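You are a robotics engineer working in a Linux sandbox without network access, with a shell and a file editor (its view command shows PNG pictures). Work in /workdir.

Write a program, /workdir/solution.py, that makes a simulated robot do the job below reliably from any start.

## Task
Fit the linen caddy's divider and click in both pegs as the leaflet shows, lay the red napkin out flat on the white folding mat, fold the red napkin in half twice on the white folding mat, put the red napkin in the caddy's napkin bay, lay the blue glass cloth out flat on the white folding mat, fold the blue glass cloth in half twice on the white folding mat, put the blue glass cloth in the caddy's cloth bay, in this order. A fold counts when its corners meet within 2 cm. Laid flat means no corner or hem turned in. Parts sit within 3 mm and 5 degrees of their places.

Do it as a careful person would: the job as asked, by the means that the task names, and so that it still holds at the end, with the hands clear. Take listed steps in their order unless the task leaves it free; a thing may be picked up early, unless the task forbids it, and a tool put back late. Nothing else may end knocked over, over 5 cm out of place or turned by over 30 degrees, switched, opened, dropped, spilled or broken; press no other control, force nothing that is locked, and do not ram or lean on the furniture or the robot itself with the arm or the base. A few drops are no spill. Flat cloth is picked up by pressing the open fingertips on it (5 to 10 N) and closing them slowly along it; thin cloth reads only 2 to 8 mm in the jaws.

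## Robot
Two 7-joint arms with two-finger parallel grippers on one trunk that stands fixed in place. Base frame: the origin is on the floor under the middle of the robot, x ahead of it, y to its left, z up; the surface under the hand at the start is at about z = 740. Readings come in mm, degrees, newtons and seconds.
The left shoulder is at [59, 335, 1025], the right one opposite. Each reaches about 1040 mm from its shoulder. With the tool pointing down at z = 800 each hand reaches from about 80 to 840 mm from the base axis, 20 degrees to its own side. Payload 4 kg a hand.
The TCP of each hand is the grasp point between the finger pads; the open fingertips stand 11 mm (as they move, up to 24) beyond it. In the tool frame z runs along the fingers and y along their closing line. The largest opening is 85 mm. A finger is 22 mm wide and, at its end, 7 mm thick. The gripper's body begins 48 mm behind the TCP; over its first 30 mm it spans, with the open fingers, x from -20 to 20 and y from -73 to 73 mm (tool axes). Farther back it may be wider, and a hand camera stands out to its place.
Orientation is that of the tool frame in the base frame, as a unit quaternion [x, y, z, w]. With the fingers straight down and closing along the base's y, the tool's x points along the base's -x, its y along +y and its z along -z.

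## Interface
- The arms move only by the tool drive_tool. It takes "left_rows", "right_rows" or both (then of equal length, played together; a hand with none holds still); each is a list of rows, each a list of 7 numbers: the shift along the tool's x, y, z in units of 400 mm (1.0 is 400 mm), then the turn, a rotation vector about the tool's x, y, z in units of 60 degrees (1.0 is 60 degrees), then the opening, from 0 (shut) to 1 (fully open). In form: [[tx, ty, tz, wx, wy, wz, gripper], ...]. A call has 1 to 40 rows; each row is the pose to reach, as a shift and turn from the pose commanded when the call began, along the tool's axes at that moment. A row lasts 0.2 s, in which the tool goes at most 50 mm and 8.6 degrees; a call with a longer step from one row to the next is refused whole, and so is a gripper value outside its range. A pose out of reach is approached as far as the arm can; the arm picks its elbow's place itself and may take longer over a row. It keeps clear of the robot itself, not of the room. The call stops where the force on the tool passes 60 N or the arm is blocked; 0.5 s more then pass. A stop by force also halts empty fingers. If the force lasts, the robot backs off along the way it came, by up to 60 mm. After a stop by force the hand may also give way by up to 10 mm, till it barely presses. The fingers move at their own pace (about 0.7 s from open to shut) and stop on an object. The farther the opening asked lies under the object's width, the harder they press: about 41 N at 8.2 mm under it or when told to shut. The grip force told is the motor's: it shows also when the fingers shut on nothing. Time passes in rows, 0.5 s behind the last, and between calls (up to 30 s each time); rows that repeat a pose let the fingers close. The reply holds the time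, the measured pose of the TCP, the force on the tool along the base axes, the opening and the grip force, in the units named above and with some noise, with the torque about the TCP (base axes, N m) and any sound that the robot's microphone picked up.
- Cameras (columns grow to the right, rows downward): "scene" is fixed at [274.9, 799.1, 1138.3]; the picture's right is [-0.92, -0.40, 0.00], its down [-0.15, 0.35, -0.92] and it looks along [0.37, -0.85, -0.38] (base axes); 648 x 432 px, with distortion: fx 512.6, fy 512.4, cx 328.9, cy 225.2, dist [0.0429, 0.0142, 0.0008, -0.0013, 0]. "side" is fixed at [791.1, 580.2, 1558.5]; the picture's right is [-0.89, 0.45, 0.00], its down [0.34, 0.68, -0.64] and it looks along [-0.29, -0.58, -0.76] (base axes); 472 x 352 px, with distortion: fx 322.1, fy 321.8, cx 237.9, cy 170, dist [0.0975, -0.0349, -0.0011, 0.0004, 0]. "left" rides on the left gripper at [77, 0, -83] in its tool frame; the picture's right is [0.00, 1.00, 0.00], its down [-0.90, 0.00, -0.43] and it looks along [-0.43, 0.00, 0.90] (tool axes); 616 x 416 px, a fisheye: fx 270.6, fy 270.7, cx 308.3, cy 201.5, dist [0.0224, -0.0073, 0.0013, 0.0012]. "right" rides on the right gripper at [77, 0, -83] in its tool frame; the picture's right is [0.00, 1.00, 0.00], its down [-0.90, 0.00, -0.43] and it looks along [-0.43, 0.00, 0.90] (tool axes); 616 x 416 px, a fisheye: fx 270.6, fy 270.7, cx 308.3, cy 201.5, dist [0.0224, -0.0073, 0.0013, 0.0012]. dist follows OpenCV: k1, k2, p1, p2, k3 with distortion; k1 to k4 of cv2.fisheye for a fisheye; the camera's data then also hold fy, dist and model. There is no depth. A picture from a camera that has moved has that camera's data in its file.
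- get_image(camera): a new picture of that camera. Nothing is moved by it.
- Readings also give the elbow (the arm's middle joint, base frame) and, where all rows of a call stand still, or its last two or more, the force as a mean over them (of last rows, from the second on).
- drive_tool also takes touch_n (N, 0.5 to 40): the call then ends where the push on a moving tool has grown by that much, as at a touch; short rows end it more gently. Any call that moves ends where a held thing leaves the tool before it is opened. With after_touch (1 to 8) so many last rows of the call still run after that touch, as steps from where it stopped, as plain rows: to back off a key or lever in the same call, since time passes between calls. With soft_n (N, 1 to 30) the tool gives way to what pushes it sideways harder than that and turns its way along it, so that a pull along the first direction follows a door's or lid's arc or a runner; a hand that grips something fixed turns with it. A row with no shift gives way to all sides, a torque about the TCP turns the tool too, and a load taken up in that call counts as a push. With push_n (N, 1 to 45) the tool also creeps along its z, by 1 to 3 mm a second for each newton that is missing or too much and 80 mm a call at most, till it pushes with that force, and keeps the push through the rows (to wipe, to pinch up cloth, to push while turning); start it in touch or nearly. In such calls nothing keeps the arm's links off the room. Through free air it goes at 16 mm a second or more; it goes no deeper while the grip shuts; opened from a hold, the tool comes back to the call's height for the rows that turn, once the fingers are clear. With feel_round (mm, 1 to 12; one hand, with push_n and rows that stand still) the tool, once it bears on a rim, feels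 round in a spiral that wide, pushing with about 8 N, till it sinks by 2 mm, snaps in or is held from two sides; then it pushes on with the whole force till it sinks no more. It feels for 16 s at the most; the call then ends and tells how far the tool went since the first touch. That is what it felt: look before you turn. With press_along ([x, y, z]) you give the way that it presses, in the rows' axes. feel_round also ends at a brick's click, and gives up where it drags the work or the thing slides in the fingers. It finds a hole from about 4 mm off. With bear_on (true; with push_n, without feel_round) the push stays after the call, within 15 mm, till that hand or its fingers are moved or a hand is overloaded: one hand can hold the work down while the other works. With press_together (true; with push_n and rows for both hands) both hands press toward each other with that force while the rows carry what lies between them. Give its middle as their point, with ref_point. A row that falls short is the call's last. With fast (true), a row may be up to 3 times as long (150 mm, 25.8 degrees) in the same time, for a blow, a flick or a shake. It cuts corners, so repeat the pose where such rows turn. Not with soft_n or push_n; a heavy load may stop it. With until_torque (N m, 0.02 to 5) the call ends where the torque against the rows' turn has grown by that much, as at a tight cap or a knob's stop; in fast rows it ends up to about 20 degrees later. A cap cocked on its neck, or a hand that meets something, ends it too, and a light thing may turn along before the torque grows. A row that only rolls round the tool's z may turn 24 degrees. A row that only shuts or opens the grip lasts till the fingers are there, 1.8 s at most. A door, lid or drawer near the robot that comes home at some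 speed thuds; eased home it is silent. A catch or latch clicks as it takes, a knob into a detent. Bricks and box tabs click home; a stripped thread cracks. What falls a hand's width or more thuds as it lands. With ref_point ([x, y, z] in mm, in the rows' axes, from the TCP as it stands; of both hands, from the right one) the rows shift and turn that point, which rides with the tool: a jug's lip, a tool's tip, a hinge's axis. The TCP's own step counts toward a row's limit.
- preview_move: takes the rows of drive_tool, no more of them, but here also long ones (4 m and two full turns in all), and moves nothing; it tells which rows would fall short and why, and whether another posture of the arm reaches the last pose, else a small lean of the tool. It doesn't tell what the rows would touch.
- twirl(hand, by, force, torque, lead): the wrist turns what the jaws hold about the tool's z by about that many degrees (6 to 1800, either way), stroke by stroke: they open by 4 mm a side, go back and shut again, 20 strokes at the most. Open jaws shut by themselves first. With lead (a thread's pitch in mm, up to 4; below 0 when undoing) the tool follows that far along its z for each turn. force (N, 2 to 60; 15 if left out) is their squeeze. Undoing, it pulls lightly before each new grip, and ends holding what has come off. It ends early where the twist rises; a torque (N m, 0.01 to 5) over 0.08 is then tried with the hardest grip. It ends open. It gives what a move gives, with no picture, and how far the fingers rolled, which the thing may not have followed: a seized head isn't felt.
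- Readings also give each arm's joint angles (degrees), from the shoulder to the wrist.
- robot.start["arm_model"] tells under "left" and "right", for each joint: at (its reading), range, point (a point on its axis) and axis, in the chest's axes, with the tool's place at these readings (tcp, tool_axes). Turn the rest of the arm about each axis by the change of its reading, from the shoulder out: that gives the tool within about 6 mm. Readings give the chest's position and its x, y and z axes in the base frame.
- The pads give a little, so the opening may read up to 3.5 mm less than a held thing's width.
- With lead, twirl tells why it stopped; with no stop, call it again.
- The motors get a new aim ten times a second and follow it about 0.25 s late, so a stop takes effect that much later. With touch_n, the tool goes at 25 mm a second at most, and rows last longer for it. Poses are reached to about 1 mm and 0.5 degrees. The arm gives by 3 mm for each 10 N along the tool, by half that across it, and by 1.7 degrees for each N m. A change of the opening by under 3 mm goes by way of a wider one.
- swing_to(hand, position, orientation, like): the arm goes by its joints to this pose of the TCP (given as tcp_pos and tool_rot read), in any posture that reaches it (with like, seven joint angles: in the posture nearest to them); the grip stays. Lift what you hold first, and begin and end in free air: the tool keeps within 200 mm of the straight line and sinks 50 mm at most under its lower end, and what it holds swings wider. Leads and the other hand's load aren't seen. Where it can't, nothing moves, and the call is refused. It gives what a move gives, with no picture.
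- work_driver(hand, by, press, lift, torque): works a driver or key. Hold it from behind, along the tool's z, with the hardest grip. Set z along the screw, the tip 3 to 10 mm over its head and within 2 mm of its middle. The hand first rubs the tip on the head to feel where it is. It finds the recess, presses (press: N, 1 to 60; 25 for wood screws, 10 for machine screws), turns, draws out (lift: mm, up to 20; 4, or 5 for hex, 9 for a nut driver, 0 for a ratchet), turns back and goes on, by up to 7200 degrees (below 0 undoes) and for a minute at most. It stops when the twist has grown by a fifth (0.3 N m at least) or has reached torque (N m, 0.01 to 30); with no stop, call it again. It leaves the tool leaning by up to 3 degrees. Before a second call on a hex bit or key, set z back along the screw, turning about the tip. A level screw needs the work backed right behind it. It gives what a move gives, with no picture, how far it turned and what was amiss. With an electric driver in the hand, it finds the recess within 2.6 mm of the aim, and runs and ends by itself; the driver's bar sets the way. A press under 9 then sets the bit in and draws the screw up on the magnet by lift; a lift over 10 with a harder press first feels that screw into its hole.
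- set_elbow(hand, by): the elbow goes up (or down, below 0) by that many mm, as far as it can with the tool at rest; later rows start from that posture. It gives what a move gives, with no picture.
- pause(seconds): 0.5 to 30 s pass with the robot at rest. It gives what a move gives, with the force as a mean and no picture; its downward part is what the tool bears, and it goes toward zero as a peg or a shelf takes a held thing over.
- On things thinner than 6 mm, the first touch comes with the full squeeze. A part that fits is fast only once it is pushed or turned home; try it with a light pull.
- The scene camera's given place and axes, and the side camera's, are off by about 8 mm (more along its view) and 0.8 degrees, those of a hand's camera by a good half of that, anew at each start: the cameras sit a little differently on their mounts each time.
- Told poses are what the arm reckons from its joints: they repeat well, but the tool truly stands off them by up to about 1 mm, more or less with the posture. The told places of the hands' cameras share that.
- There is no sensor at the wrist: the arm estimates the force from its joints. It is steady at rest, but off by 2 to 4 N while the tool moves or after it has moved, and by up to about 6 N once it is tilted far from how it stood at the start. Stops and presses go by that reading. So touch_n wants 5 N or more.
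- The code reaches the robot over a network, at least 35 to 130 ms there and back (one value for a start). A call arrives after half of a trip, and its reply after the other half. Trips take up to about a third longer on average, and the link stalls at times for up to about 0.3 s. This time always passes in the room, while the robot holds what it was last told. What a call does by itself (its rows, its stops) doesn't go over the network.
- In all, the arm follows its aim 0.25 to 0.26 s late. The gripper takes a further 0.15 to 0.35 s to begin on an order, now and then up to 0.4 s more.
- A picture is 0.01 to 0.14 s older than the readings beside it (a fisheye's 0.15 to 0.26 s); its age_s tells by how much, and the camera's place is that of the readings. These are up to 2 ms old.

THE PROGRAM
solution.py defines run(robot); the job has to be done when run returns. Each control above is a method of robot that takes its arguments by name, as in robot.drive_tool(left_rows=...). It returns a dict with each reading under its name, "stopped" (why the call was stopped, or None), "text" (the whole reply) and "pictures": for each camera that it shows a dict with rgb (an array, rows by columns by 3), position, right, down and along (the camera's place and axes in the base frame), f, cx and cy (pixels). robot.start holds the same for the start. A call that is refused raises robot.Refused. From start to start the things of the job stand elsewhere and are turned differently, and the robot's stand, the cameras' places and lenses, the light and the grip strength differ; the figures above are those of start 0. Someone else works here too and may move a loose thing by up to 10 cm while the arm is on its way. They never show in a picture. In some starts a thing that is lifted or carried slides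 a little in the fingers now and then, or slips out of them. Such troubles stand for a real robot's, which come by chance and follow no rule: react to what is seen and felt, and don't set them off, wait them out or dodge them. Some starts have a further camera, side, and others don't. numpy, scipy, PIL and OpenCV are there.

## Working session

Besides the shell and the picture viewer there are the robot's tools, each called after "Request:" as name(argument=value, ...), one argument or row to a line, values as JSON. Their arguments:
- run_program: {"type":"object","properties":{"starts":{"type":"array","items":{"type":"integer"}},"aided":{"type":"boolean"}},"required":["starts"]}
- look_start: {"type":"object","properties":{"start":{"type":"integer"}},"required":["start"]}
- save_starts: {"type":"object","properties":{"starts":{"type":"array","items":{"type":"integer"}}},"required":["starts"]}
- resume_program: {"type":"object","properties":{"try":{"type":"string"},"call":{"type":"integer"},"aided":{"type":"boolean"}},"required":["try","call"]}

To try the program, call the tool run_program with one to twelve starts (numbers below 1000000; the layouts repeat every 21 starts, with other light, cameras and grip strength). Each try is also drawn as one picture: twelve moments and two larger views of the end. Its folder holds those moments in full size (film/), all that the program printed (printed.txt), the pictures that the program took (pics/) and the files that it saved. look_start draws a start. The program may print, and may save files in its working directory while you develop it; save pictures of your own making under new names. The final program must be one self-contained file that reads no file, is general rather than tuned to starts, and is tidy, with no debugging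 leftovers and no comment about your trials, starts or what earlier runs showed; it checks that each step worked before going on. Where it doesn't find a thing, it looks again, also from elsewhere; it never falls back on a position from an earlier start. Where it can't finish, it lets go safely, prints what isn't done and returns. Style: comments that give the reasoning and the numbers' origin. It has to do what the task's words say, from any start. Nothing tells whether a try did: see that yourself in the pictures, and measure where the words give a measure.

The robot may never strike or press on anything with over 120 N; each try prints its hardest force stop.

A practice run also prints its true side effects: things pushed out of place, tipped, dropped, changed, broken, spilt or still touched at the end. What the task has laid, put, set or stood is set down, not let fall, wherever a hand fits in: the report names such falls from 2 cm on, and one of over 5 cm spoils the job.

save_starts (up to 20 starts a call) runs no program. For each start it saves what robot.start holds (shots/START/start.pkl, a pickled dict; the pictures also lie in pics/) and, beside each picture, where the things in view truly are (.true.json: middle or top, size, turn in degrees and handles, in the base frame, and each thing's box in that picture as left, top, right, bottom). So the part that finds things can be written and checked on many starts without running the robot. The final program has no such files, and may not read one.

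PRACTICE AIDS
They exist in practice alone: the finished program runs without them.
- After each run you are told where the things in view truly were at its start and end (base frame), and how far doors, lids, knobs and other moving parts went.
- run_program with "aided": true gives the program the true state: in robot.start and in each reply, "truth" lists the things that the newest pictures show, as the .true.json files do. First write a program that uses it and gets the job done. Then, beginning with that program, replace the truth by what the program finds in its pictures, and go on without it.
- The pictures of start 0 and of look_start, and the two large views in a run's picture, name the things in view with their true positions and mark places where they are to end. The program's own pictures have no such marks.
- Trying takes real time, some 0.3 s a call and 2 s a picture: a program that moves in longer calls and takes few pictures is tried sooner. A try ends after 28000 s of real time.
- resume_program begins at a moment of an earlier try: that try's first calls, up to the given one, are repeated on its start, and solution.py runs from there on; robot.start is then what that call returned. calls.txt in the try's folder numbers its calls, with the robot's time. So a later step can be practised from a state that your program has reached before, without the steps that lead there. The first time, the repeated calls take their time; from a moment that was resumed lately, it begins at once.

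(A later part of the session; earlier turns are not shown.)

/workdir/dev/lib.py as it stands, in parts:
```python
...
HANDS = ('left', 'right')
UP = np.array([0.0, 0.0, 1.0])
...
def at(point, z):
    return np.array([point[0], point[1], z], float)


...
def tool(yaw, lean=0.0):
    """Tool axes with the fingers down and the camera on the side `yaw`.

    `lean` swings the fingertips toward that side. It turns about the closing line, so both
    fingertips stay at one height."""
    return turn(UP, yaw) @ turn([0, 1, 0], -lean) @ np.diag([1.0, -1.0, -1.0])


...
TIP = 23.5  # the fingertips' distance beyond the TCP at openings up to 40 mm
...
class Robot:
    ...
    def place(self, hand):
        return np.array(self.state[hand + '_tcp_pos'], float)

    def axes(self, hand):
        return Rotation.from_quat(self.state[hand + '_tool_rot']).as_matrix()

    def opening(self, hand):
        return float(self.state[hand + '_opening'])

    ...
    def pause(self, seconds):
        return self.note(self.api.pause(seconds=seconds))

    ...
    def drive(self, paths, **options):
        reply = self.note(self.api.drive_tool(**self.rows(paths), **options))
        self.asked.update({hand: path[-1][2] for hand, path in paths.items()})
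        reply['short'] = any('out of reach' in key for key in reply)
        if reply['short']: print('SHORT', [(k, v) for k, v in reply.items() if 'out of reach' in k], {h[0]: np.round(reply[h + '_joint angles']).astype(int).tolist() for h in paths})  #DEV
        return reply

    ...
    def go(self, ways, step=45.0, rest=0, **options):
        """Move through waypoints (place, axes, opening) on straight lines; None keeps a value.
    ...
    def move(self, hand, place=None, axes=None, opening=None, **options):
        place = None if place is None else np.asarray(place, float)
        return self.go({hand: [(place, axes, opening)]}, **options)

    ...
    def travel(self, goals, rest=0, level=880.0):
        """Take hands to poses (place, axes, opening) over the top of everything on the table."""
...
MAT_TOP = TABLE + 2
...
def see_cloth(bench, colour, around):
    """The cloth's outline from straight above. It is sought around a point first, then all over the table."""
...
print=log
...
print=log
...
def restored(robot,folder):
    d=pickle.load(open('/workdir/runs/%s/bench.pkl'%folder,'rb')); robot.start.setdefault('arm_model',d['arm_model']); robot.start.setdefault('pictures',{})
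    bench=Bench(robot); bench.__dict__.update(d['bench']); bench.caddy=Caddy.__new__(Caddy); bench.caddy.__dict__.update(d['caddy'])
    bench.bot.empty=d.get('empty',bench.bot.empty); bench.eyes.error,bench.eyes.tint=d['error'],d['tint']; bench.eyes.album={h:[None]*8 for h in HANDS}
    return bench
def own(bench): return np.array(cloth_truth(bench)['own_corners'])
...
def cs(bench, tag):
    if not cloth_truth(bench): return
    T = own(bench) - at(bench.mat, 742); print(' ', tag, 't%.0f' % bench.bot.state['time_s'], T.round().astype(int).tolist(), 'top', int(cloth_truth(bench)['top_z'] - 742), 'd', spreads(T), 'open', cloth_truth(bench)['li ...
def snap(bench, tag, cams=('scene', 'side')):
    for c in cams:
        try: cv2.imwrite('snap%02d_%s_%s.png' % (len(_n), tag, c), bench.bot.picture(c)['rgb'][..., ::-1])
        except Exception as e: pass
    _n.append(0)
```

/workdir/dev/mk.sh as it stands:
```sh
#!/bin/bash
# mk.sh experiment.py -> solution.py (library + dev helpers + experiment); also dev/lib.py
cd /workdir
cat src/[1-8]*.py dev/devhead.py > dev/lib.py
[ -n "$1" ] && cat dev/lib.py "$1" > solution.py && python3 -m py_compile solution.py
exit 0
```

```bash
cd /workdir; for r in 047 048 049 050; do for f in runs/${r}_*/log.txt; do echo "$(basename $(dirname $f)) $(grep -h -E '^ONCE|^TWICE' $f | sed -e 's/sides \[[^]]*\]//' -e 's/t=[0-9]* //' | tr '\n' '|')"; done; done | cut -c1-330
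```

```text
047_start496 
048_start1000 ONCE  ERR [((0, 1), [13, 0, -19]), ((3, 2), [-3, -11, -6])] z [20, 1, 4, 10] top 20|TWICE  SPREAD xy 38 3d 38 [[-16, -11], [22, -4], [2, 5], [-8, 9]] z [3, 1, 18, 12] top 33|
048_start758 
048_start780 
048_start804 
048_start827 ONCE  ERR [((0, 1), [13, -12, 2]), ((3, 2), [0, -1, 3])] z [1, 3, 4, 1] top 20|
048_start853 
048_start879 ONCE  ERR [((0, 1), [4, 9, 8]), ((3, 2), [-11, 4, 6])] z [1, 9, 8, 2] top 19|TWICE  SPREAD xy 187 3d 187 [[96, -90], [-16, 36], [-48, 30], [-32, 26]] z [18, 13, 1, 1] top 38|
048_start902 ONCE  ERR [((0, 3), [6, 13, 7]), ((1, 2), [13, -2, 17])] z [1, 0, 17, 8] top 42|TWICE  SPREAD xy 94 3d 94 [[23, -58], [-14, 17], [-16, 7], [7, 35]] z [7, 0, 16, 2] top 28|
048_start905 
048_start927 
048_start951 ONCE  ERR [((0, 1), [-4, 12, 3]), ((3, 2), [-15, 10, 8])] z [1, 4, 12, 4] top 32|
048_start974 
049_start1010 ONCE  ERR [((0, 3), [13, 15, 8]), ((1, 2), [-11, -20, 9])] z [2, 1, 10, 10] top 18|ONCE  ERR [((0, 3), [24, -13, 5]), ((1, 2), [-27, -37, 0])] z [1, 1, 1, 6] top 25|TWICE  SPREAD xy 54 3d 54 [[-20, -14], [14, 15], [2, 27], [4, -27]] z [1, 10, 11, 7] top 40|TWICE  SPREAD xy 60 3d 60 [[-19, -12], [16, 16], [3, 28], [
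049_start1032 ONCE  ERR [((0, 1), [43, 15, 15]), ((3, 2), [-4, -9, -5])] z [1, 16, 4, 9] top 21|ONCE  ERR [((0, 1), [22, 1, 18]), ((3, 2), [-5, -7, -4])] z [1, 19, 4, 8] top 20|TWICE  SPREAD xy 29 3d 36 [[-9, -8], [3, -6], [-4, -2], [9, 16]] z [1, 9, 22, 22] top 33|TWICE  SPREAD xy 17 3d 18 [[-6, -4], [5, -2], [-5, -1], [6, 8]] 
049_start1058 
049_start1084 ONCE  ERR [((0, 1), [12, -11, 4]), ((3, 2), [-7, 10, -2])] z [1, 5, 1, 3] top 15|ONCE  ERR [((0, 1), [9, -12, 3]), ((3, 2), [-4, 1, -2])] z [1, 4, 1, 3] top 16|TWICE  SPREAD xy 24 3d 31 [[3, 2], [14, 5], [-9, -1], [-8, -5]] z [15, 21, 1, 3] top 37|TWICE  SPREAD xy 53 3d 54 [[16, 15], [-32, -7], [7, -2], [8, -6]] z 
049_start1112 ONCE  ERR [((0, 1), [5, 12, 1]), ((3, 2), [3, -6, 13])] z [1, 2, 14, 1] top 20|ONCE  ERR [((0, 1), [-3, 7, 0]), ((3, 2), [-4, 1, 4])] z [1, 1, 5, 1] top 21|TWICE  SPREAD xy 197 3d 197 [[-40, -125], [38, -9], [-2, 68], [2, 65]] z [0, 23, 5, 1] top 28|TWICE  SPREAD xy 197 3d 197 [[-40, -123], [39, -12], [-1, 70], [2,
049_start1131 ONCE  ERR [((0, 3), [10, -19, 0]), ((1, 2), [-19, 4, -10])] z [1, 13, 3, 1] top 16|ONCE  ERR [((0, 3), [13, -8, 0]), ((1, 2), [-11, -5, -10])] z [1, 13, 3, 1] top 16|TWICE  SPREAD xy 25 3d 26 [[-7, -3], [7, 11], [-3, 6], [2, -14]] z [9, 11, 3, 15] top 23|TWICE  SPREAD xy 24 3d 24 [[-8, -4], [8, 11], [-2, 5], [2, -1
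049_start1137 ONCE  ERR [((0, 3), [-11, -11, -14]), ((1, 2), [-33, 12, 0])] z [19, 5, 5, 5] top 23|ONCE  ERR [((0, 3), [0, 1, -1]), ((1, 2), [-8, 3, 3])] z [5, 3, 6, 4] top 16|TWICE  SPREAD xy 23 3d 29 [[4, 7], [3, 4], [-6, 5], [0, -16]] z [11, 2, 4, 23] top 37|TWICE  SPREAD xy 19 3d 20 [[5, 6], [5, 1], [-3, 2], [-6, -10]] z [8,
049_start1163 ONCE  ERR [((0, 1), [14, 14, -8]), ((3, 2), [-11, -3, 1])] z [10, 2, 10, 9] top 20|ONCE  ERR [((0, 1), [-1, 14, -4]), ((3, 2), [-8, -4, 3])] z [8, 4, 10, 7] top 18|TWICE  SPREAD xy 230 3d 230 [[-162, -43], [46, 26], [54, 6], [62, 10]] z [-1, 18, 10, 7] top 29|TWICE  SPREAD xy 228 3d 228 [[-158, -41], [64, 15], [46,
049_start1189 ONCE  ERR [((0, 1), [-2, 15, 2]), ((3, 2), [5, 1, 1])] z [1, 3, 2, 1] top 19|ONCE  ERR [((0, 1), [-1, 10, 1]), ((3, 2), [-2, -1, 0])] z [1, 2, 1, 1] top 17|TWICE  SPREAD xy 33 3d 37 [[-4, -19], [6, -9], [-3, 13], [1, 14]] z [17, 26, 1, 1] top 35|TWICE  SPREAD xy 59 3d 62 [[-19, -1], [-14, 32], [13, -15], [19, -17]]
049_start1217 ONCE  ERR [((0, 1), [1, 11, -14]), ((3, 2), [-21, 13, 3])] z [20, 6, 5, 2] top 27|ONCE  ERR [((0, 1), [6, -20, -1]), ((3, 2), [-21, 14, -1])] z [4, 3, 2, 3] top 21|TWICE  SPREAD xy 25 3d 27 [[6, 10], [10, -11], [-6, 8], [-11, -7]] z [3, 2, 12, 15] top 36|TWICE  SPREAD xy 28 3d 29 [[6, 6], [10, -14], [-6, 10], [-10,
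049_start1224 ONCE  ERR [((0, 3), [-3, 97, 4]), ((1, 2), [35, -7, 3])] z [20, 1, 4, 24] top 30|ONCE  ERR [((0, 3), [0, 97, 2]), ((1, 2), [26, -11, 1])] z [24, 2, 3, 26] top 35|TWICE  SPREAD xy 207 3d 207 [[-32, -146], [4, 58], [28, 48], [-1, 42]] z [1, 1, 3, 4] top 41|TWICE  SPREAD xy 207 3d 207 [[-32, -146], [4, 58], [28, 48], 
049_start1252 ONCE  ERR [((0, 1), [-13, 15, 17]), ((3, 2), [-4, 14, 8])] z [0, 17, 10, 2] top 19|ONCE  ERR [((0, 1), [-7, 6, 7]), ((3, 2), [-6, 16, 1])] z [0, 7, 2, 1] top 18|TWICE  SPREAD xy 29 3d 34 [[3, -11], [-3, -6], [5, 18], [-5, -1]] z [0, 6, 18, 14] top 43|TWICE  SPREAD xy 28 3d 32 [[-6, 2], [4, -12], [10, 15], [-7, -4]]
050_start1262 ONCE  l(ahead -9 in -13 z 12/3) r(ahead 3 in 12 z 4/7) top 18|TWICE  SPREAD xy 155 3d 155 L2-4 [[-13, 6], [31, 0], [-88, -100]] z [5, 2, 12, 13] top 24|
050_start1284 ONCE  l(ahead -1 in 17 z 16/4) r(ahead 35 in 14 z 6/10) top 16|TWICE  SPREAD xy 167 3d 169 L2-4 [[5, 13], [-5, 22], [-109, -109]] z [1, 12, 7, 32] top 32|
050_start1310 
050_start1336 ONCE  l(ahead 31 in 14 z 8/1) r(ahead 6 in -8 z 5/1) top 17|TWICE  SPREAD xy 36 3d 37 L2-4 [[-13, 34], [5, 14], [-6, 15]] z [1, 8, 14, 7] top 22|
050_start1364 ONCE  l(ahead -3 in 10 z 3/4) r(ahead -7 in -8 z 15/12) top 17|ONCE  l(ahead 0 in 3 z 4/2) r(ahead -7 in -8 z 15/12) top 16|TWICE  SPREAD xy 37 3d 42 L2-4 [[8, -12], [-27, -23], [-22, -9]] z [11, 15, 33, 24] top 33|TWICE  SPREAD xy 30 3d 32 L2-4 [[9, -15], [22, -20], [10, -3]] z [10, 11, 21, 22] top 30|
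050_start1383 
050_start1389 ONCE  l(ahead -4 in -3 z 9/1) r(ahead 5 in 10 z 5/6) top 20|ONCE  l(ahead 107 in 34 z 3/1) r(ahead 233 in 123 z -2/3) top 53|
050_start1415 
050_start1441 ONCE  l(ahead -3 in 6 z 6/1) r(ahead -12 in -7 z 17/13) top 17|TWICE  SPREAD xy 152 3d 155 L2-4 [[-6, -5], [-10, -3], [-123, -89]] z [1, 5, 29, 33] top 33|
050_start1469 ONCE  l(ahead 14 in -24 z 24/1) r(ahead -7 in -2 z 16/7) top 24|TWICE  SPREAD xy 46 3d 47 L2-4 [[24, 21], [45, 11], [25, 21]] z [1, 10, 8, 12] top 28|
050_start1476 ONCE  l(ahead -11 in 13 z 1/11) r(ahead -8 in 2 z 19/1) top 19|TWICE  SPREAD xy 201 3d 201 L2-4 [[-14, -10], [8, 2], [-134, -140]] z [10, 1, 19, 14] top 29|
050_start1504 ONCE  l(ahead 15 in 7 z 11/1) r(ahead -11 in 9 z 20/2) top 20|TWICE  SPREAD xy 29 3d 29 L2-4 [[-5, 16], [17, -3], [-4, 12]] z [1, 1, 2, 14] top 29|
```

```bash
cd /workdir && cat dev/e49.py; cat dev/sheet.py dev/tab.py; ls dev
```

```text
def tuck(point, way, width=54):
    return Grip(at(point, MAT_TOP) - width / 2 * way, way, width, 0, width / 2, 0, 0.02)
def let_go(bench, hands, opening=20):
    bot = bench.bot
    bot.drive({h: [(bot.place(h) - back * bot.axes(h)[:, 2], bot.axes(h), opening) for back in (0, 0.3, 0, 0.3, 4, 12, 24, 40)] for h in hands})
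def held(tips, camera, pitch_way=None, pitch=0, lean=0, opening=None):
    axes = tool(bearing(camera), lean)
    if pitch: axes = turn(np.cross(UP, pitch_way), pitch) @ axes
    return tips - TIP * axes[:, 2], axes, opening
def unshear(bench, outline):
    bot = bench.bot; corners = outline.corners()[0]
    d = [length(corners[k] - corners[k + 2]) for k in (0, 1)]; k = int(np.argmin(d)); print('diagonals', np.round(d))
    a, b = sorted((corners[k], corners[k + 2]), key=lambda c: -c[1]); out = {'left': unit(a - b), 'right': unit(b - a)}
    pins = {'left': a - 65 * out['left'], 'right': b - 65 * out['right']}
    cost, poses = plan(bench, {h: [Station([at(pins[h] + s * out[h], MAT_TOP + 1.5) for s in (0, 30)], out[h], 0, 4, 8, 0, 0.03)] for h in HANDS}); print('cost', cost)
    bot.travel({h: (poses[h][0][0] + 30 * UP, poses[h][0][1], 8) for h in HANDS}, level=830)
    bot.go({h: [(poses[h][0][0] + 4 * UP, None, None)] for h in HANDS}, step=25, rest=1)
    bot.drive({h: [(poses[h][0][0] + (4 - 0.3 * (k % 2)) * UP + s * out[h], poses[h][0][1], 8) for k, s in enumerate(np.r_[0, 0, 0, np.linspace(0, P['pull'], 8), P['pull']])] for h in HANDS}, push_n=P['pullF'])
    cs(bench, 'pulled'); print([bot.force(h) for h in HANDS])
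    bot.go({h: [(bot.place(h) + 30 * UP, None, None)] for h in HANDS}, step=25); cs(bench, 'unsheared')
def u_fold(bench, colour, outline):
    bot = bench.bot; x, y = bench.mat_axes.T[:2]; corners = outline.corners()[0]
    back, front = (end_of(corners, s * x, y) for s in (-1, 1))
    mids = [(a + b) / 2 for a, b in zip(back, front)]; line = unit(mids[0] - mids[1]); way = np.cross(line, UP)
    half = (length(front[0] - back[0]) + length(front[1] - back[1])) / 4 + 4; L = length(mids[0] - mids[1]) + 8; c = np.mean(mids, 0); q = L / 2 - P['hold']; hang = half - 22
    top = lambda z, a=0, b=0: bench.on_mat(a, b, MAT_TOP + z)
    for inset in [P['pre']] * bool(P['pre']) + [P['hold']]:
        grips = {h: tuck(c + SIDE[h] * (L / 2 - inset) * line, way, 54 if inset == (P['pre'] or P['hold']) else P['W2']) for h in HANDS}
        cost, poses = plan(bench, {h: [pinch_station(bench, g)] for h, g in grips.items()}, facing_away(grips)); print('cost', cost)
        if inset == (P['pre'] or P['hold']):
            hover(bench, grips, poses); mark(bench, 'fold', list(grips.values()), [0]); pinch(bench, grips, poses)
        else:
            bot.go({h: [(poses[h][0][0] + z * UP, poses[h][0][1], P['W2']) for z in (45, 20, P['z2'])] for h in HANDS}, step=20, rest=1); cs(bench, 'astride')
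            bot.drive({h: [(*bot.pose(h)[:2], P['W2'] * s) for s in (0.5, 0)] for h in HANDS}); print([bot.opening(h) for h in HANDS])
        cs(bench, 'pinched')
        if inset != P['hold']:
            bot.go({h: [(poses[h][0][0] + 4 * UP, None, None)] for h in HANDS}); let_go(bench, HANDS, 16); cs(bench, 'creased'); SNAP and snap(bench, 'creased', ('scene',))
    lean = {h: lean_of(bot.axes(h)) for h in HANDS}
    straight = lambda z, a, b=0, pitch=0: {h: held(top(z, a, b + SIDE[h] * q), SIDE[h] * y, x, pitch, lean[h] + P['lean1']) for h in HANDS}
    def play(path, step, rest): bot.go({h: [p[h] for p in path] for h in HANDS}, step=step, rest=rest)
    X0, Y0, end, g, pitch = -10, -140, 30, P['g'], 30
    a0 = (c - bench.mat) @ x; b0 = (c - bench.mat) @ y
    play([straight(60, a0, b0), straight(hang + 15, a0, b0)], 30, 1)
    if P['lay1']:
        play([straight(hang + 15, -115), straight(hang - 3, -90), straight(hang - 30, -45), straight(45, 8), straight(10, 53)], 25, 2); cs(bench, 'once')
        play([straight(70, 35), straight(hang + 15, 0, -20)], 30, 0)
    play([straight(hang + 25, X0, -40)], 30, 2); cs(bench, 'hanging'); SNAP and snap(bench, 'hang', ('scene',))
    def U(phi, centre):
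        cph, sph = np.cos(np.radians(phi)), np.sin(np.radians(phi))
        return {h: held(centre + SIDE[h] * (q * cph * (1 - 0.08 * sph) + g / 2 * sph) * y, SIDE[h] * y * cph + x * sph, -x * cph + SIDE[h] * y * sph, pitch * np.clip((phi - 30) / 45, 0, 1), lean[h] * (1 - phi / 90) + P['lean1'] + (P['lean2'] - P['lean1']) * phi / 90) for h in HANDS}
    path = [U(phi, top(hang + 25, X0, -40 + (Y0 + 40) * phi / 90)) for phi in range(10, 91, 10)]
    print(bot.reaches({h: [p[h] for p in path] for h in HANDS}))
    play(path, 20, 4); cs(bench, 'U'); SNAP and snap(bench, 'U')
    br = P['brush']
    play([U(90, top(z, X0 + br * s, b)) for z, b, s in ((hang + 20, Y0, 1), (hang - 3, Y0 + 30, 0.6), (hang - 25, Y0 + 85, 0.1), (50, end - 45, 0), (10, end, 0))], 20, 2); cs(bench, 'down'); SNAP and snap(bench, 'down', ('scene',))
    front = bot.tips('left')
    bot.drive({'left': [(bot.place('left') - back * bot.axes('left')[:, 2] + min(3 + back / 2, 5) * y, bot.axes('left'), min(12 + back, 18)) for back in (0, 0.3, 0, 4, 10, 18, 30, 55)]}); cs(bench, 'one free')
    bot.go({'left': [(bot.place('left') + 80 * y + 90 * UP, None, None), (top(230, -30, 330), tool(0, 10), None)]})
    tips = at(front + (P['adv'] - g) * y, MAT_TOP + P['zr'])
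    bot.go({'right': [held(tips + 6 * UP - 0.6 * P['adv'] * y, x, y, -5, P['lean2']), held(tips, x, y, P['pitchr'], P['lean2'])]}, step=15, rest=1); cs(bench, 'over')
    let_go(bench, ['right'], 14); cs(bench, 'TWICE')
    outline = see_cloth(bench, colour, bench.mat)
    bot.travel({'right': bot.parked('right')}); SNAP and snap(bench, 'twice', ('scene',))
    return tips, hang
def stow(bench, colour, tips, hang):
    bot = bench.bot; x, y = bench.mat_axes.T[:2]; caddy = bench.caddy; opening = P['W3']
    p, r, _ = held(at(tips + P['y3'] * y, MAT_TOP + P['z3']), x, y, P['pitch3'])
    bot.travel({'left': (p - 50 * r[:, 2], r, opening)}, rest=1)
    if SNAP: cv2.imwrite('snap%02d_over_left.png' % len(_n), bot.picture('left')['rgb'][..., ::-1]); _n.append(0)
    bot.go({'left': [(p, r, opening)]}, step=15, rest=1)
    bot.drive({'left': [(p, r, opening * s) for s in (0.6, 0.3, 0)]}); cs(bench, 'regripped %.1f' % bot.opening('left'))
    start = bot.tips('left'); bay = caddy.bay(colour) + (75 - P['hold']) * caddy.x; br = P['brush2']
    pose = lambda along, z, pitch, aside=0: held(at(bay + along * caddy.y + aside * caddy.x, CADDY_FLOOR + z), caddy.x, caddy.y, pitch, P['lean3'])
    far = next(a for a in range(60, 0, -2) if clearance(*pose(a, P['z4'], P['pitch4'])[:2], 18, bench.obstacles()) > 3); print('far', far)
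    bot.go({'left': [held(at(start - 12 * y, MAT_TOP + 70), x, y, 25), held(at(start - 45 * y, MAT_TOP + hang + 30), x, y, 25)]}, step=25, rest=1)
    bot.go({'left': [pose(-150, hang + 30, 15, br)]}, step=30, rest=4); cs(bench, 'hanging'); SNAP and snap(bench, 'hang_stow', ('scene',))
    bot.go({'left': [pose(-110, hang + 8, 15, br), pose(-40, hang - 15, 15, br / 3), pose(10, 65, 15), pose(far, 35, P['pitch4']), pose(far, P['z4'], P['pitch4'])]}, step=20, rest=2); cs(bench, 'down')
    let_go(bench, ['left'], 18); cs(bench, 'free')
    outline = see_cloth(bench, colour, caddy.bay(colour)); cs(bench, 'STOWED'); SNAP and snap(bench, 'stowed', ('scene',))
    L = caddy.local(outline.rim) - caddy.local(caddy.bay(colour)); print('in bay', L.min(0)[:2].round(), L.max(0)[:2].round())
def rest_of(bench, colour, outline):
    stow(bench, colour, *u_fold(bench, colour, outline))
SNAP = True
P.update(pull=18, pullF=10, hold=62, pre=24, W2=36, z2=5, lean1=0, lean2=0, lean3=0, lay1=False, g=20, brush=25, W3=56, z3=15, look=True)
P.update(lay1=True, adv=16, zr=14, pitchr=15, W3=36, z3=13, y3=4, pitch3=15, brush2=0, z4=13, pitch4=12)
def run(robot):
    bench = restored(robot, '050_start1504'); bench.colour = 'blue'; P['pull'] = 26
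    outline = see_cloth(bench, 'blue', bench.mat); cs(bench, 'flat')
    unshear(bench, outline); outline = see_cloth(bench, 'blue', bench.mat)
    rest_of(bench, 'blue', outline)
import sys,glob,cv2,numpy as np,os
fs=[f for a in sys.argv[3:] for f in sorted(glob.glob('/workdir/runs/'+a),key=os.path.getmtime)]
H=int(sys.argv[1]); n=int(sys.argv[2]); ims=[]
for f in fs:
    im=cv2.imread(f); 
    if 'snap' in f and 'scene' in f: im=im[100:400,130:530]
    im=cv2.resize(im,(int(im.shape[1]*H/im.shape[0]),H)); cv2.putText(im,os.path.basename(f)[:-4],(3,H-5),0,0.5,(0,255,255),1); ims.append(im)
rows=[np.hstack(ims[k:k+n]) for k in range(0,len(ims),n)]; W=max(r.shape[1] for r in rows)
cv2.imwrite('/workdir/view/a.png',np.vstack([np.pad(r,((0,0),(0,W-r.shape[1]),(0,0))) for r in rows]))
import sys,glob,cv2,numpy as np,os
# tab.py H 'run glob' pattern... : one row per run, one column per pattern ('look-2' = second last look)
H=int(sys.argv[1]); rows=[]
for d in [d for g in sys.argv[2].split(',') for d in sorted(glob.glob('/workdir/runs/'+g))]:
    ims=[]
    for p in sys.argv[3:]:
        fs=sorted(glob.glob(d+'/look*.jpg'))[int(p[4:]):][:1] if p.startswith('look-') else sorted(glob.glob(d+'/snap*'+p+'.png'))[-1:]
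        im=cv2.imread(fs[0]) if fs else np.zeros((H,H,3),np.uint8)
        if fs and 'scene' in p: im=im[100:380,170:490]
        if fs and p.endswith(('left','right')): im=im[40:340,130:490]
        if fs and p.startswith('look'): im=im[70:450,70:450]
        im=cv2.resize(im,(int(H*1.14),H)) if not p.startswith('look') else cv2.resize(im,(H,H))
        ims.append(im)
    row=np.hstack(ims); cv2.putText(row,d[-4:],(3,18),0,0.6,(0,255,255),2); rows.append(row)
n=int(os.environ.get('COLS',1)); rows+=[rows[0]*0]*(-len(rows)%n)
cv2.imwrite('/workdir/view/a.png',np.vstack([np.hstack(rows[k:k+n]) for k in range(0,len(rows),n)]))
__pycache__
base.py
cal.py
col.py
crop.py
crops.py
cu.py
cv.py
devhead.py
e1.py
e10.py
e11.py
e12.py
e13.py
e14.py
e15.py
e16.py
e17.py
e18.py
e19.py
e2.py
e20.py
e21.py
e22.py
e23.py
e24.py
e25.py
e26.py
e27.py
e28.py
e29.py
e3.py
e30.py
e31.py
e32.py
e33.py
e34.py
e35.py
e36.py
e37.py
e38.py
e39.py
e4.py
e40.py
e41.py
e42.py
e43.py
e44.py
e45.py
e46.py
e47.py
e48.py
e49.py
e5.py
e50.py
e6.py
e7.py
e8.py
e9.py
err024.pkl
f1.py
f2.py
fake.py
fing.py
folds.py
k0.py
last.sh
lib.py
looks.py
looks.sh
mk.sh
mont.py
ov.py
prim.py
prim2.py
prim3.py
rows.py
rows2.py
shear.py
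sheet.py
t1.py
t10.py
t11.py
t12.py
t2.py
t3.py
t4.py
t5.py
t6.py
t7.py
t8.py
t9.py
tab.py
tf.py
tf2.py
truths.py
x.sh
```

```bash
cd /workdir && grep -h smoothed runs/049_start1189/log.txt runs/049_start1252/log.txt | head -12; sed -n 80,92p runs/056_start1504/calls.txt | cut -c1-150; cat runs/056_start1504/log.txt | cut -c1-200 | head -30
cat > dev/e51.py <<'EOF'
def feel(bench, hand, point, yaw, mode, force=6):
    bot = bench.bot; axes = tool(yaw); place = at(point, MAT_TOP + TIP)
    bot.go({hand: [(at(bot.place(hand), place[2] + 22), None, 0), (place + 22 * UP, axes, 0), (place + 12 * UP, axes, 0)]}, step=30, rest=1)
    t0 = bot.state['time_s']
    if mode == 'touch': bot.move(hand, place - 3 * UP, step=3, touch_n=force)
    else: bot.drive({hand: [(place + 12 * UP, axes, 0)] * 3}, push_n=force, bear_on=True)
    z, f = bot.place(hand)[2] - place[2], bot.force(hand)[2]
    bot.pause(0.5)
    return '%s z %.1f F %.1f | z %.1f F %.1f dt %.1f' % (mode, z, f, bot.place(hand)[2] - place[2], bot.force(hand)[2], bot.state['time_s'] - t0)
def nudge(bench, hand, point, yaw, shift, force):
    bot = bench.bot; axes = tool(yaw); place = at(point, MAT_TOP + TIP); before = own(bench)
    bot.go({hand: [(at(bot.place(hand), place[2] + 25), None, 0), (place + 25 * UP, axes, 0), (place + 8 * UP, axes, 0)]}, step=30, rest=1)
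    bot.drive({hand: [(place + 8 * UP + s * shift, axes, 0) for s in (0, 0, 0, 0.2, 0.4, 0.6, 0.8, 1, 1)]}, push_n=force)
    mid = own(bench); f = bot.force(hand)
    bot.move(hand, bot.place(hand) + 25 * UP, step=12, rest=1)
    print('nudge', shift[:2], force, 'F', f, 'during', (mid - before).round().astype(int).tolist(), 'after', (own(bench) - before).round().astype(int).tolist())
def run(robot):
    bench = restored(robot, '050_start1504'); bench.colour = 'blue'; bot = bench.bot
    bot.asked = {h: min(85, bot.opening(h)) if bot.opening(h) > 8 else 0 for h in HANDS}
    if any(bot.asked[h] == 0 for h in HANDS): bot.drive({h: [(bot.place(h) + z * UP, bot.axes(h), 20) for z in (0, 0.3, 5, 20, 50)] for h in HANDS})
    outline = see_cloth(bench, 'blue', bench.mat); cs(bench, 'strip')
    T = own(bench); k = int(np.argmin(T[:, 1])); c = T[k]; mid = outline.middle
    ix, iy = np.array([np.sign(mid[0] - c[0]), 0, 0]), np.array([0, np.sign(mid[1] - c[1]), 0]); print('corner', k, c, ix, iy)
    hand = 'right'; bot.travel({hand: (at(c, 830), tool(0), 0)})
    for mode in ('touch', 'push'):
        for a, b in ((-25, 20), (50, 50), (25, 25)):
            print(a, b, feel(bench, hand, c + a * ix + b * iy, 0, mode))
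    cs(bench, 'felt')
    for b in (-12, -6, 0, 6, 12, 18): print('y edge', b, feel(bench, hand, c + 35 * ix + (b - 7) * iy, 0, 'push'))
    cs(bench, 'felt')
    for shift, force in ((10 * iy, 5), (-10 * iy, 5), (-10 * ix, 5), (10 * ix, 5), (-10 * iy, 9), (10 * iy, 3)):
        nudge(bench, hand, c + 30 * ix + 30 * iy, 0, shift, force)
    cs(bench, 'end'); snap(bench, 'end', ('scene',))
EOF
dev/mk.sh dev/e51.py
```

```text
  smoothed -17 [('l', 'lean0', 'z-0.3', 70.7, [-2.0, -1.0, 9.0]), ('r', 'lean-7', 'z-1.3', 70.7, [0.0, 3.0, 6.0])] 
  smoothed -24 [('l', 'lean0', 'z-2.0', 71.8, [3.0, -2.0, 9.0]), ('r', 'lean0', 'z-1.2', 72.1, [-4.0, 1.0, 12.0])] 
  smoothed -17 [('l', 'lean0', 'z0.0', 70.3, [2.0, -1.0, 8.0]), ('r', 'lean-7', 'z-0.8', 71.0, [0.0, 1.0, 6.0])] 
  smoothed -12 [('l', 'lean0', 'z-0.6', 70.7, [4.0, -1.0, 6.0])] 
  smoothed -24 [('l', 'lean0', 'z-0.8', 70.8, [2.0, -1.0, 9.0]), ('r', 'lean0', 'z-2.1', 75.9, [-3.0, 0.0, 6.0])] 
  smoothed -20 [('l', 'lean0', 'z-0.9', 71.9, [-4.0, -2.0, 9.0]), ('r', 'lean-3', 'z-1.7', 71.5, [3.0, 2.0, 8.0])] 
  smoothed -17 [('l', 'lean0', 'z-0.2', 70.0, [-5.0, -3.0, 11.0]), ('r', 'lean-7', 'z-1.4', 71.9, [-0.0, 1.0, 8.0])] 
  smoothed -24 [('l', 'lean0', 'z-0.7', 71.3, [3.0, -2.0, 9.0]), ('r', 'lean0', 'z-0.3', 71.9, [-3.0, -1.0, 10.0])] 
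  smoothed -12 [('r', 'lean0', 'z0.5', 71.9, [-3.0, -0.0, 10.0])] 
  smoothed -12 [('l', 'lean0', 'z-0.3', 71.5, [1.0, 3.0, 8.0])] 
  smoothed -12 [('r', 'lean0', 'z-2.4', 71.9, [-2.0, 2.0, 4.0])] 
80 204.9 s drive_tool
81 207.7 s drive_tool
82 210.9 s drive_tool
83 213.5 s drive_tool
84 217.2 s drive_tool
85 221.8 s drive_tool
86 221.9 s get_image
87 224.8 s drive_tool
88 225.8 s drive_tool
89 225.9 s preview_move
90 227.1 s drive_tool
91 230.5 s drive_tool
92 232.1 s drive_tool
LOOK 1 blue area 1.02 box [280.1 318.3] whole True
  TRUTH  t=179 [[-128, -165, 2], [147, -152, 1], [145, 159, 2], [-132, 145, 1]] open 0.99 top 7 d [276, 312, 278, 311, 425, 408]
  flat t179 [[-128, -166, 2], [148, -153, 1], [146, 159, 2], [-132, 145, 1]] top 7 d [276, 312, 278, 311, 425, 408] open 0.99
cost 1 left inf
cost 1 right 16.824763101651058
cost -1 left inf
cost -1 right 21.10820895401707
   q hover {'l': [59, 46, -5, 87, 16, 45, -77], 'r': [30, 42, 11, 95, -8, 36, -13]}
 MOVE fold [0] [('c0', -130, 36, 'z2'), ('c1', -129, -22, 'z1')]
  pinched [('l', 'W54', 'lean8', 3.1), ('r', 'W54', 'lean7', 1.9)]  l:c3[-30, -124, -10] r:c1[26, 124, -15]
  once t214 [[-143, -78, 2], [136, -73, 3], [141, -75, 1], [-138, -67, 1]] top 21 d [279, 5, 279, 12, 284, 274] open 0.5
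LOOK 2 blue area 0.50 box [289.5 154.4] whole True
  TRUTH  t=222 [[-143, -77, 2], [135, -72, 3], [140, -74, 1], [-138, -66, 1]] open 0.5 top 21 d [279, 5, 279, 12, 284, 274]
CHECKPOINT once t 221.8 real 83 cpu 6
strip 281.1550878792506 136.53299220112254
costs 8.291788480332341 1.3597726453524697 [53, 71, 72, 72, 71, 70, 69, 68]
   q hover {'l': [-57, 24, -42, 101, 20, 52, -12], 'r': [9, 33, -8, 116, -1, 30, -15]}
 MOVE fold2 [0] [('c3', -122, -117, 'z1'), ('c3', 13, 125, 'z1')]
  pinched [('r', 'W44', 'lean0', 1.9)]  r:c3[-110, 33, -12]
  B t232 [[-122, -87, 1], [119, -83, 1], [133, -78, 1], [-122, -73, 1]] top 30 d [241, 14, 255, 14, 255, 241] open 0.46
  pinched [('l', 'W54', 'lean-4', 3.1)]  l:c1[-129, 116, -22]
  A t245 [[-133, -73, 6], [128, -71, 3], [136, -71, 1], [-126, -68, 4]] top 30 d [261, 8, 262, 8, 269, 254] open 0.43
  ridge t246 [[-66, -87, 1], [119, -60, 3], [135, -59, 1], [-120, -54, 6]] top 87 d [186, 16, 255, 63, 202, 239] open 0.39
  hang t249 [[-119, -91, 70], [-83, -62, 36], [-30, -22, 1], [-110, -32, 1]] top 164 d [57, 75, 80, 91, 132, 53] open 0.16
[3.1, 1.9] [array([ 1.6,  0.2, -0.6]), array([ 0.2,  1.4, -2.6])]
  down t252 [[-56, -58, 1], [-37, -67, 9], [-32, -24, 1], [-112, 13, 1]] top 41 d [22, 44, 88, 90, 41, 109] open 0.26
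  free t255 [[-56, -58, 1], [-37, -67, 8], [-32, -24, 1], [-112, 13, 1]] top 36 d [22, 43, 88, 90, 41, 109] open 0.26
LOOK 3 blue area 0.27 box [176.8 169.3] whole True
  TRUTH  t=260 [[-56, -57, 1], [-37, -66, 8], [-32, -23, 1], [-112, 13, 1]] open 0.26 top 36 d [22, 43, 88, 90, 41, 109]
  twice t260 [[-56, -58, 1], [-37, -67, 8], [-32, -24, 1], [-112, 13, 1]] top 36 d [22, 43, 88, 90, 41, 109] open 0.26
```

Request:
resume_program(
  try="056_start1504",
  call=86,
  aided=true,
)

```text
start 1504: the program ran to its end; ended at 307 s after 58 calls; force stops 0; side effects: none; picture: runs/063_start1504/film.png
truly, at the start (base frame, mm): caddy divider middle [687.0, -114.0, 779.0], turned -94.0 degrees; red marker peg middle [701.0, -278.0, 754.0], turned -161.0 degrees; blue marker peg middle [741.0, -220.0, 754.0], turned 173.0 degrees; red napkin middle [398.0, -428.0, 759.0], its own corners [[420.0, -440.0, 741.0], [323.0, -348.0, 741.0], [317.0, -392.0, 741.0], [392.0, -476.0, 741.0]], 25% lying open; white folding mat top [448.0, -135.0, 742.0], turned 90.0 degrees; caddy's napkin bay top [389.0, 153.0, 744.0], turned 90.0 degrees; blue glass cloth middle [541.0, -562.0, 762.0], its own corners [[471.0, -561.0, 743.0], [511.0, -624.0, 741.0], [593.0, -614.0, 741.0], [527.0, -540.0, 741.0]], 23% lying open; caddy's cloth bay top [585.0, 153.0, 744.0], turned 90.0 degrees; linen caddy middle [487.0, 166.0, 760.0], turned 0.0 degrees; parts holder middle [670.0, -112.0, 754.0], turned -94.0 degrees
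truly, at the end (base frame, mm): caddy divider middle [687.0, -114.0, 779.0], turned -94.0 degrees; red marker peg middle [701.0, -278.0, 754.0], turned -161.0 degrees; blue marker peg middle [741.0, -220.0, 754.0], turned 173.0 degrees; red napkin middle [398.0, -428.0, 759.0], its own corners [[420.0, -440.0, 741.0], [322.0, -348.0, 741.0], [317.0, -392.0, 741.0], [392.0, -476.0, 741.0]], 26% lying open; white folding mat top [448.0, -135.0, 742.0], turned 90.0 degrees; caddy's napkin bay top [389.0, 153.0, 744.0], turned 90.0 degrees; blue glass cloth middle [448.0, -138.0, 746.0], its own corners [[309.0, -218.0, 745.0], [575.0, -215.0, 743.0], [589.0, -210.0, 743.0], [310.0, -203.0, 743.0]], 50% lying open; caddy's cloth bay top [585.0, 153.0, 744.0], turned 90.0 degrees; brown mailer right inner wall middle [412.0, 552.0, 741.0], turned to 0.0 degrees (shut 90.0, open 0.0); test strip case middle [514.0, 445.0, 748.0], turned 5.0 degrees; brown mailer right wall top middle [412.0, 589.0, 741.0], turned to 0.0 degrees (shut 90.0, open 0.0); descaler carton middle [389.0, 440.0, 749.0], turned -4.0 degrees; brown mailer right outer wall middle [412.0, 627.0, 741.0], turned to -0.0 degrees (shut 90.0, open 0.0); brown mailer right back ear middle [499.0, 641.0, 741.0], turned to 0.0 degrees (shut 90.0, open 0.0); brown mailer right lid wing middle [587.0, 648.0, 741.0], turned to 0.0 degrees (shut 90.0, open 0.0); brown mailer right front ear middle [325.0, 641.0, 741.0], turned to -0.0 degrees (shut 90.0, open 0.0)
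truly, parts that move: brown mailer right inner wall turns from 90 (shut) to 0 (open) degrees: 0 at the start, 0 to 0 on the way, 0 at the end; brown mailer right wall top turns from 90 (shut) to 0 (open) degrees: 0 at the start, 0 to 0 on the way, 0 at the end; brown mailer right outer wall turns from 90 (shut) to 0 (open) degrees: -0 at the start, -0 to -0 on the way, -0 at the end; brown mailer right back ear turns from 90 (shut) to 0 (open) degrees: 0 at the start, 0 to 0 on the way, 0 at the end; brown mailer right lid wing turns from 90 (shut) to 0 (open) degrees: 0 at the start, 0 to 0 on the way, 0 at the end; brown mailer right front ear turns from 90 (shut) to 0 (open) degrees: -0 at the start, -0 to -0 on the way, -0 at the end
```

```bash
cd /workdir; cat $(ls -d runs/* | tail -1)/log.txt | cut -c1-260
```

```text
LOOK 1 blue area 0.50 box [289.4 154.3] whole True
  TRUTH  t=224 [[-143, -77, 2], [135, -72, 3], [140, -74, 1], [-138, -66, 1]] open 0.5 top 21 d [279, 5, 279, 12, 284, 274]
  strip t224 [[-143, -78, 2], [136, -73, 3], [141, -75, 1], [-138, -67, 1]] top 21 d [279, 5, 279, 12, 284, 274] open 0.5
corner 0 [ 305. -213.  744.] [1. 0. 0.] [0. 1. 0.]
-25 20 touch z 1.0 F -0.5 | z 1.0 F -1.5 dt 3.0
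50 50 touch z 3.1 F -0.5 | z 3.1 F 0.0 dt 2.7
25 25 touch z 3.7 F -0.8 | z 3.7 F -1.0 dt 2.8
-25 20 push z 4.2 F -0.1 | z 0.8 F 6.3 dt 2.3
50 50 push z 4.9 F -1.6 | z 2.7 F 3.7 dt 2.3
25 25 push z 5.5 F -0.1 | z 3.3 F 6.4 dt 2.3
  felt t254 [[-143, -78, 5], [136, -73, 3], [141, -75, 1], [-138, -68, 1]] top 21 d [279, 5, 279, 11, 284, 274] open 0.5
y edge -12 push z 5.2 F -0.3 | z 0.8 F 1.2 dt 2.2
y edge -6 push z 4.4 F -0.5 | z 0.7 F 6.5 dt 2.2
y edge 0 push z 5.0 F -1.9 | z 1.1 F 6.5 dt 2.2
y edge 6 push z 4.8 F -0.4 | z 1.8 F 3.1 dt 2.3
y edge 12 push z 4.1 F 0.8 | z 3.1 F 5.9 dt 2.3
y edge 18 push z 4.3 F 0.1 | z 3.4 F 5.2 dt 2.3
  felt t276 [[-143, -78, 2], [136, -73, 3], [141, -75, 1], [-138, -68, 1]] top 21 d [279, 5, 279, 11, 284, 274] open 0.5
nudge [ 0. 10.] 5 F [ 0.8 -2.7  3.1] during [[-1, 9, 5], [-1, 0, 0], [0, 0, 0], [0, 1, 4]] after [[-3, 17, 1], [-1, 0, 0], [0, 0, 0], [0, 1, 5]]
nudge [ -0. -10.] 5 F [-0.2  3.9  3.4] during [[2, -19, 2], [0, 0, 0], [0, 0, 0], [0, -1, -5]] after [[3, -21, -1], [0, 0, 0], [0, 0, 0], [0, -1, -4]]
nudge [-10.  -0.] 5 F [4.1 1.1 7.5] during [[-7, 1, 6], [-4, -4, 0], [0, 0, 0], [0, 1, 1]] after [[-7, 3, -1], [-8, -7, -2], [0, 0, 0], [0, 0, 1]]
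nudge [10.  0.] 5 F [-4.2  1.5  3.5] during [[7, 1, 3], [0, 0, 0], [0, 0, 0], [0, 0, -2]] after [[13, -5, 1], [0, 0, 0], [0, 0, 0], [0, 0, -2]]
nudge [ -0. -10.] 9 F [0.7 7.9 7.5] during [[2, -7, 2], [0, 0, 0], [0, 0, 0], [0, 0, 0]] after [[0, -8, 0], [0, 0, 0], [0, 0, 0], [0, 0, 2]]
nudge [ 0. 10.] 3 F [ 1.1 -5.3  3.5] during [[0, 9, 6], [0, 0, 0], [0, 0, 0], [0, 1, 0]] after [[-2, 9, 1], [0, 0, 0], [0, 0, 0], [0, 0, -2]]
  end t307 [[-139, -83, 3], [127, -80, 1], [141, -75, 1], [-138, -68, 1]] top 22 d [266, 14, 279, 15, 280, 265] open 0.5
```

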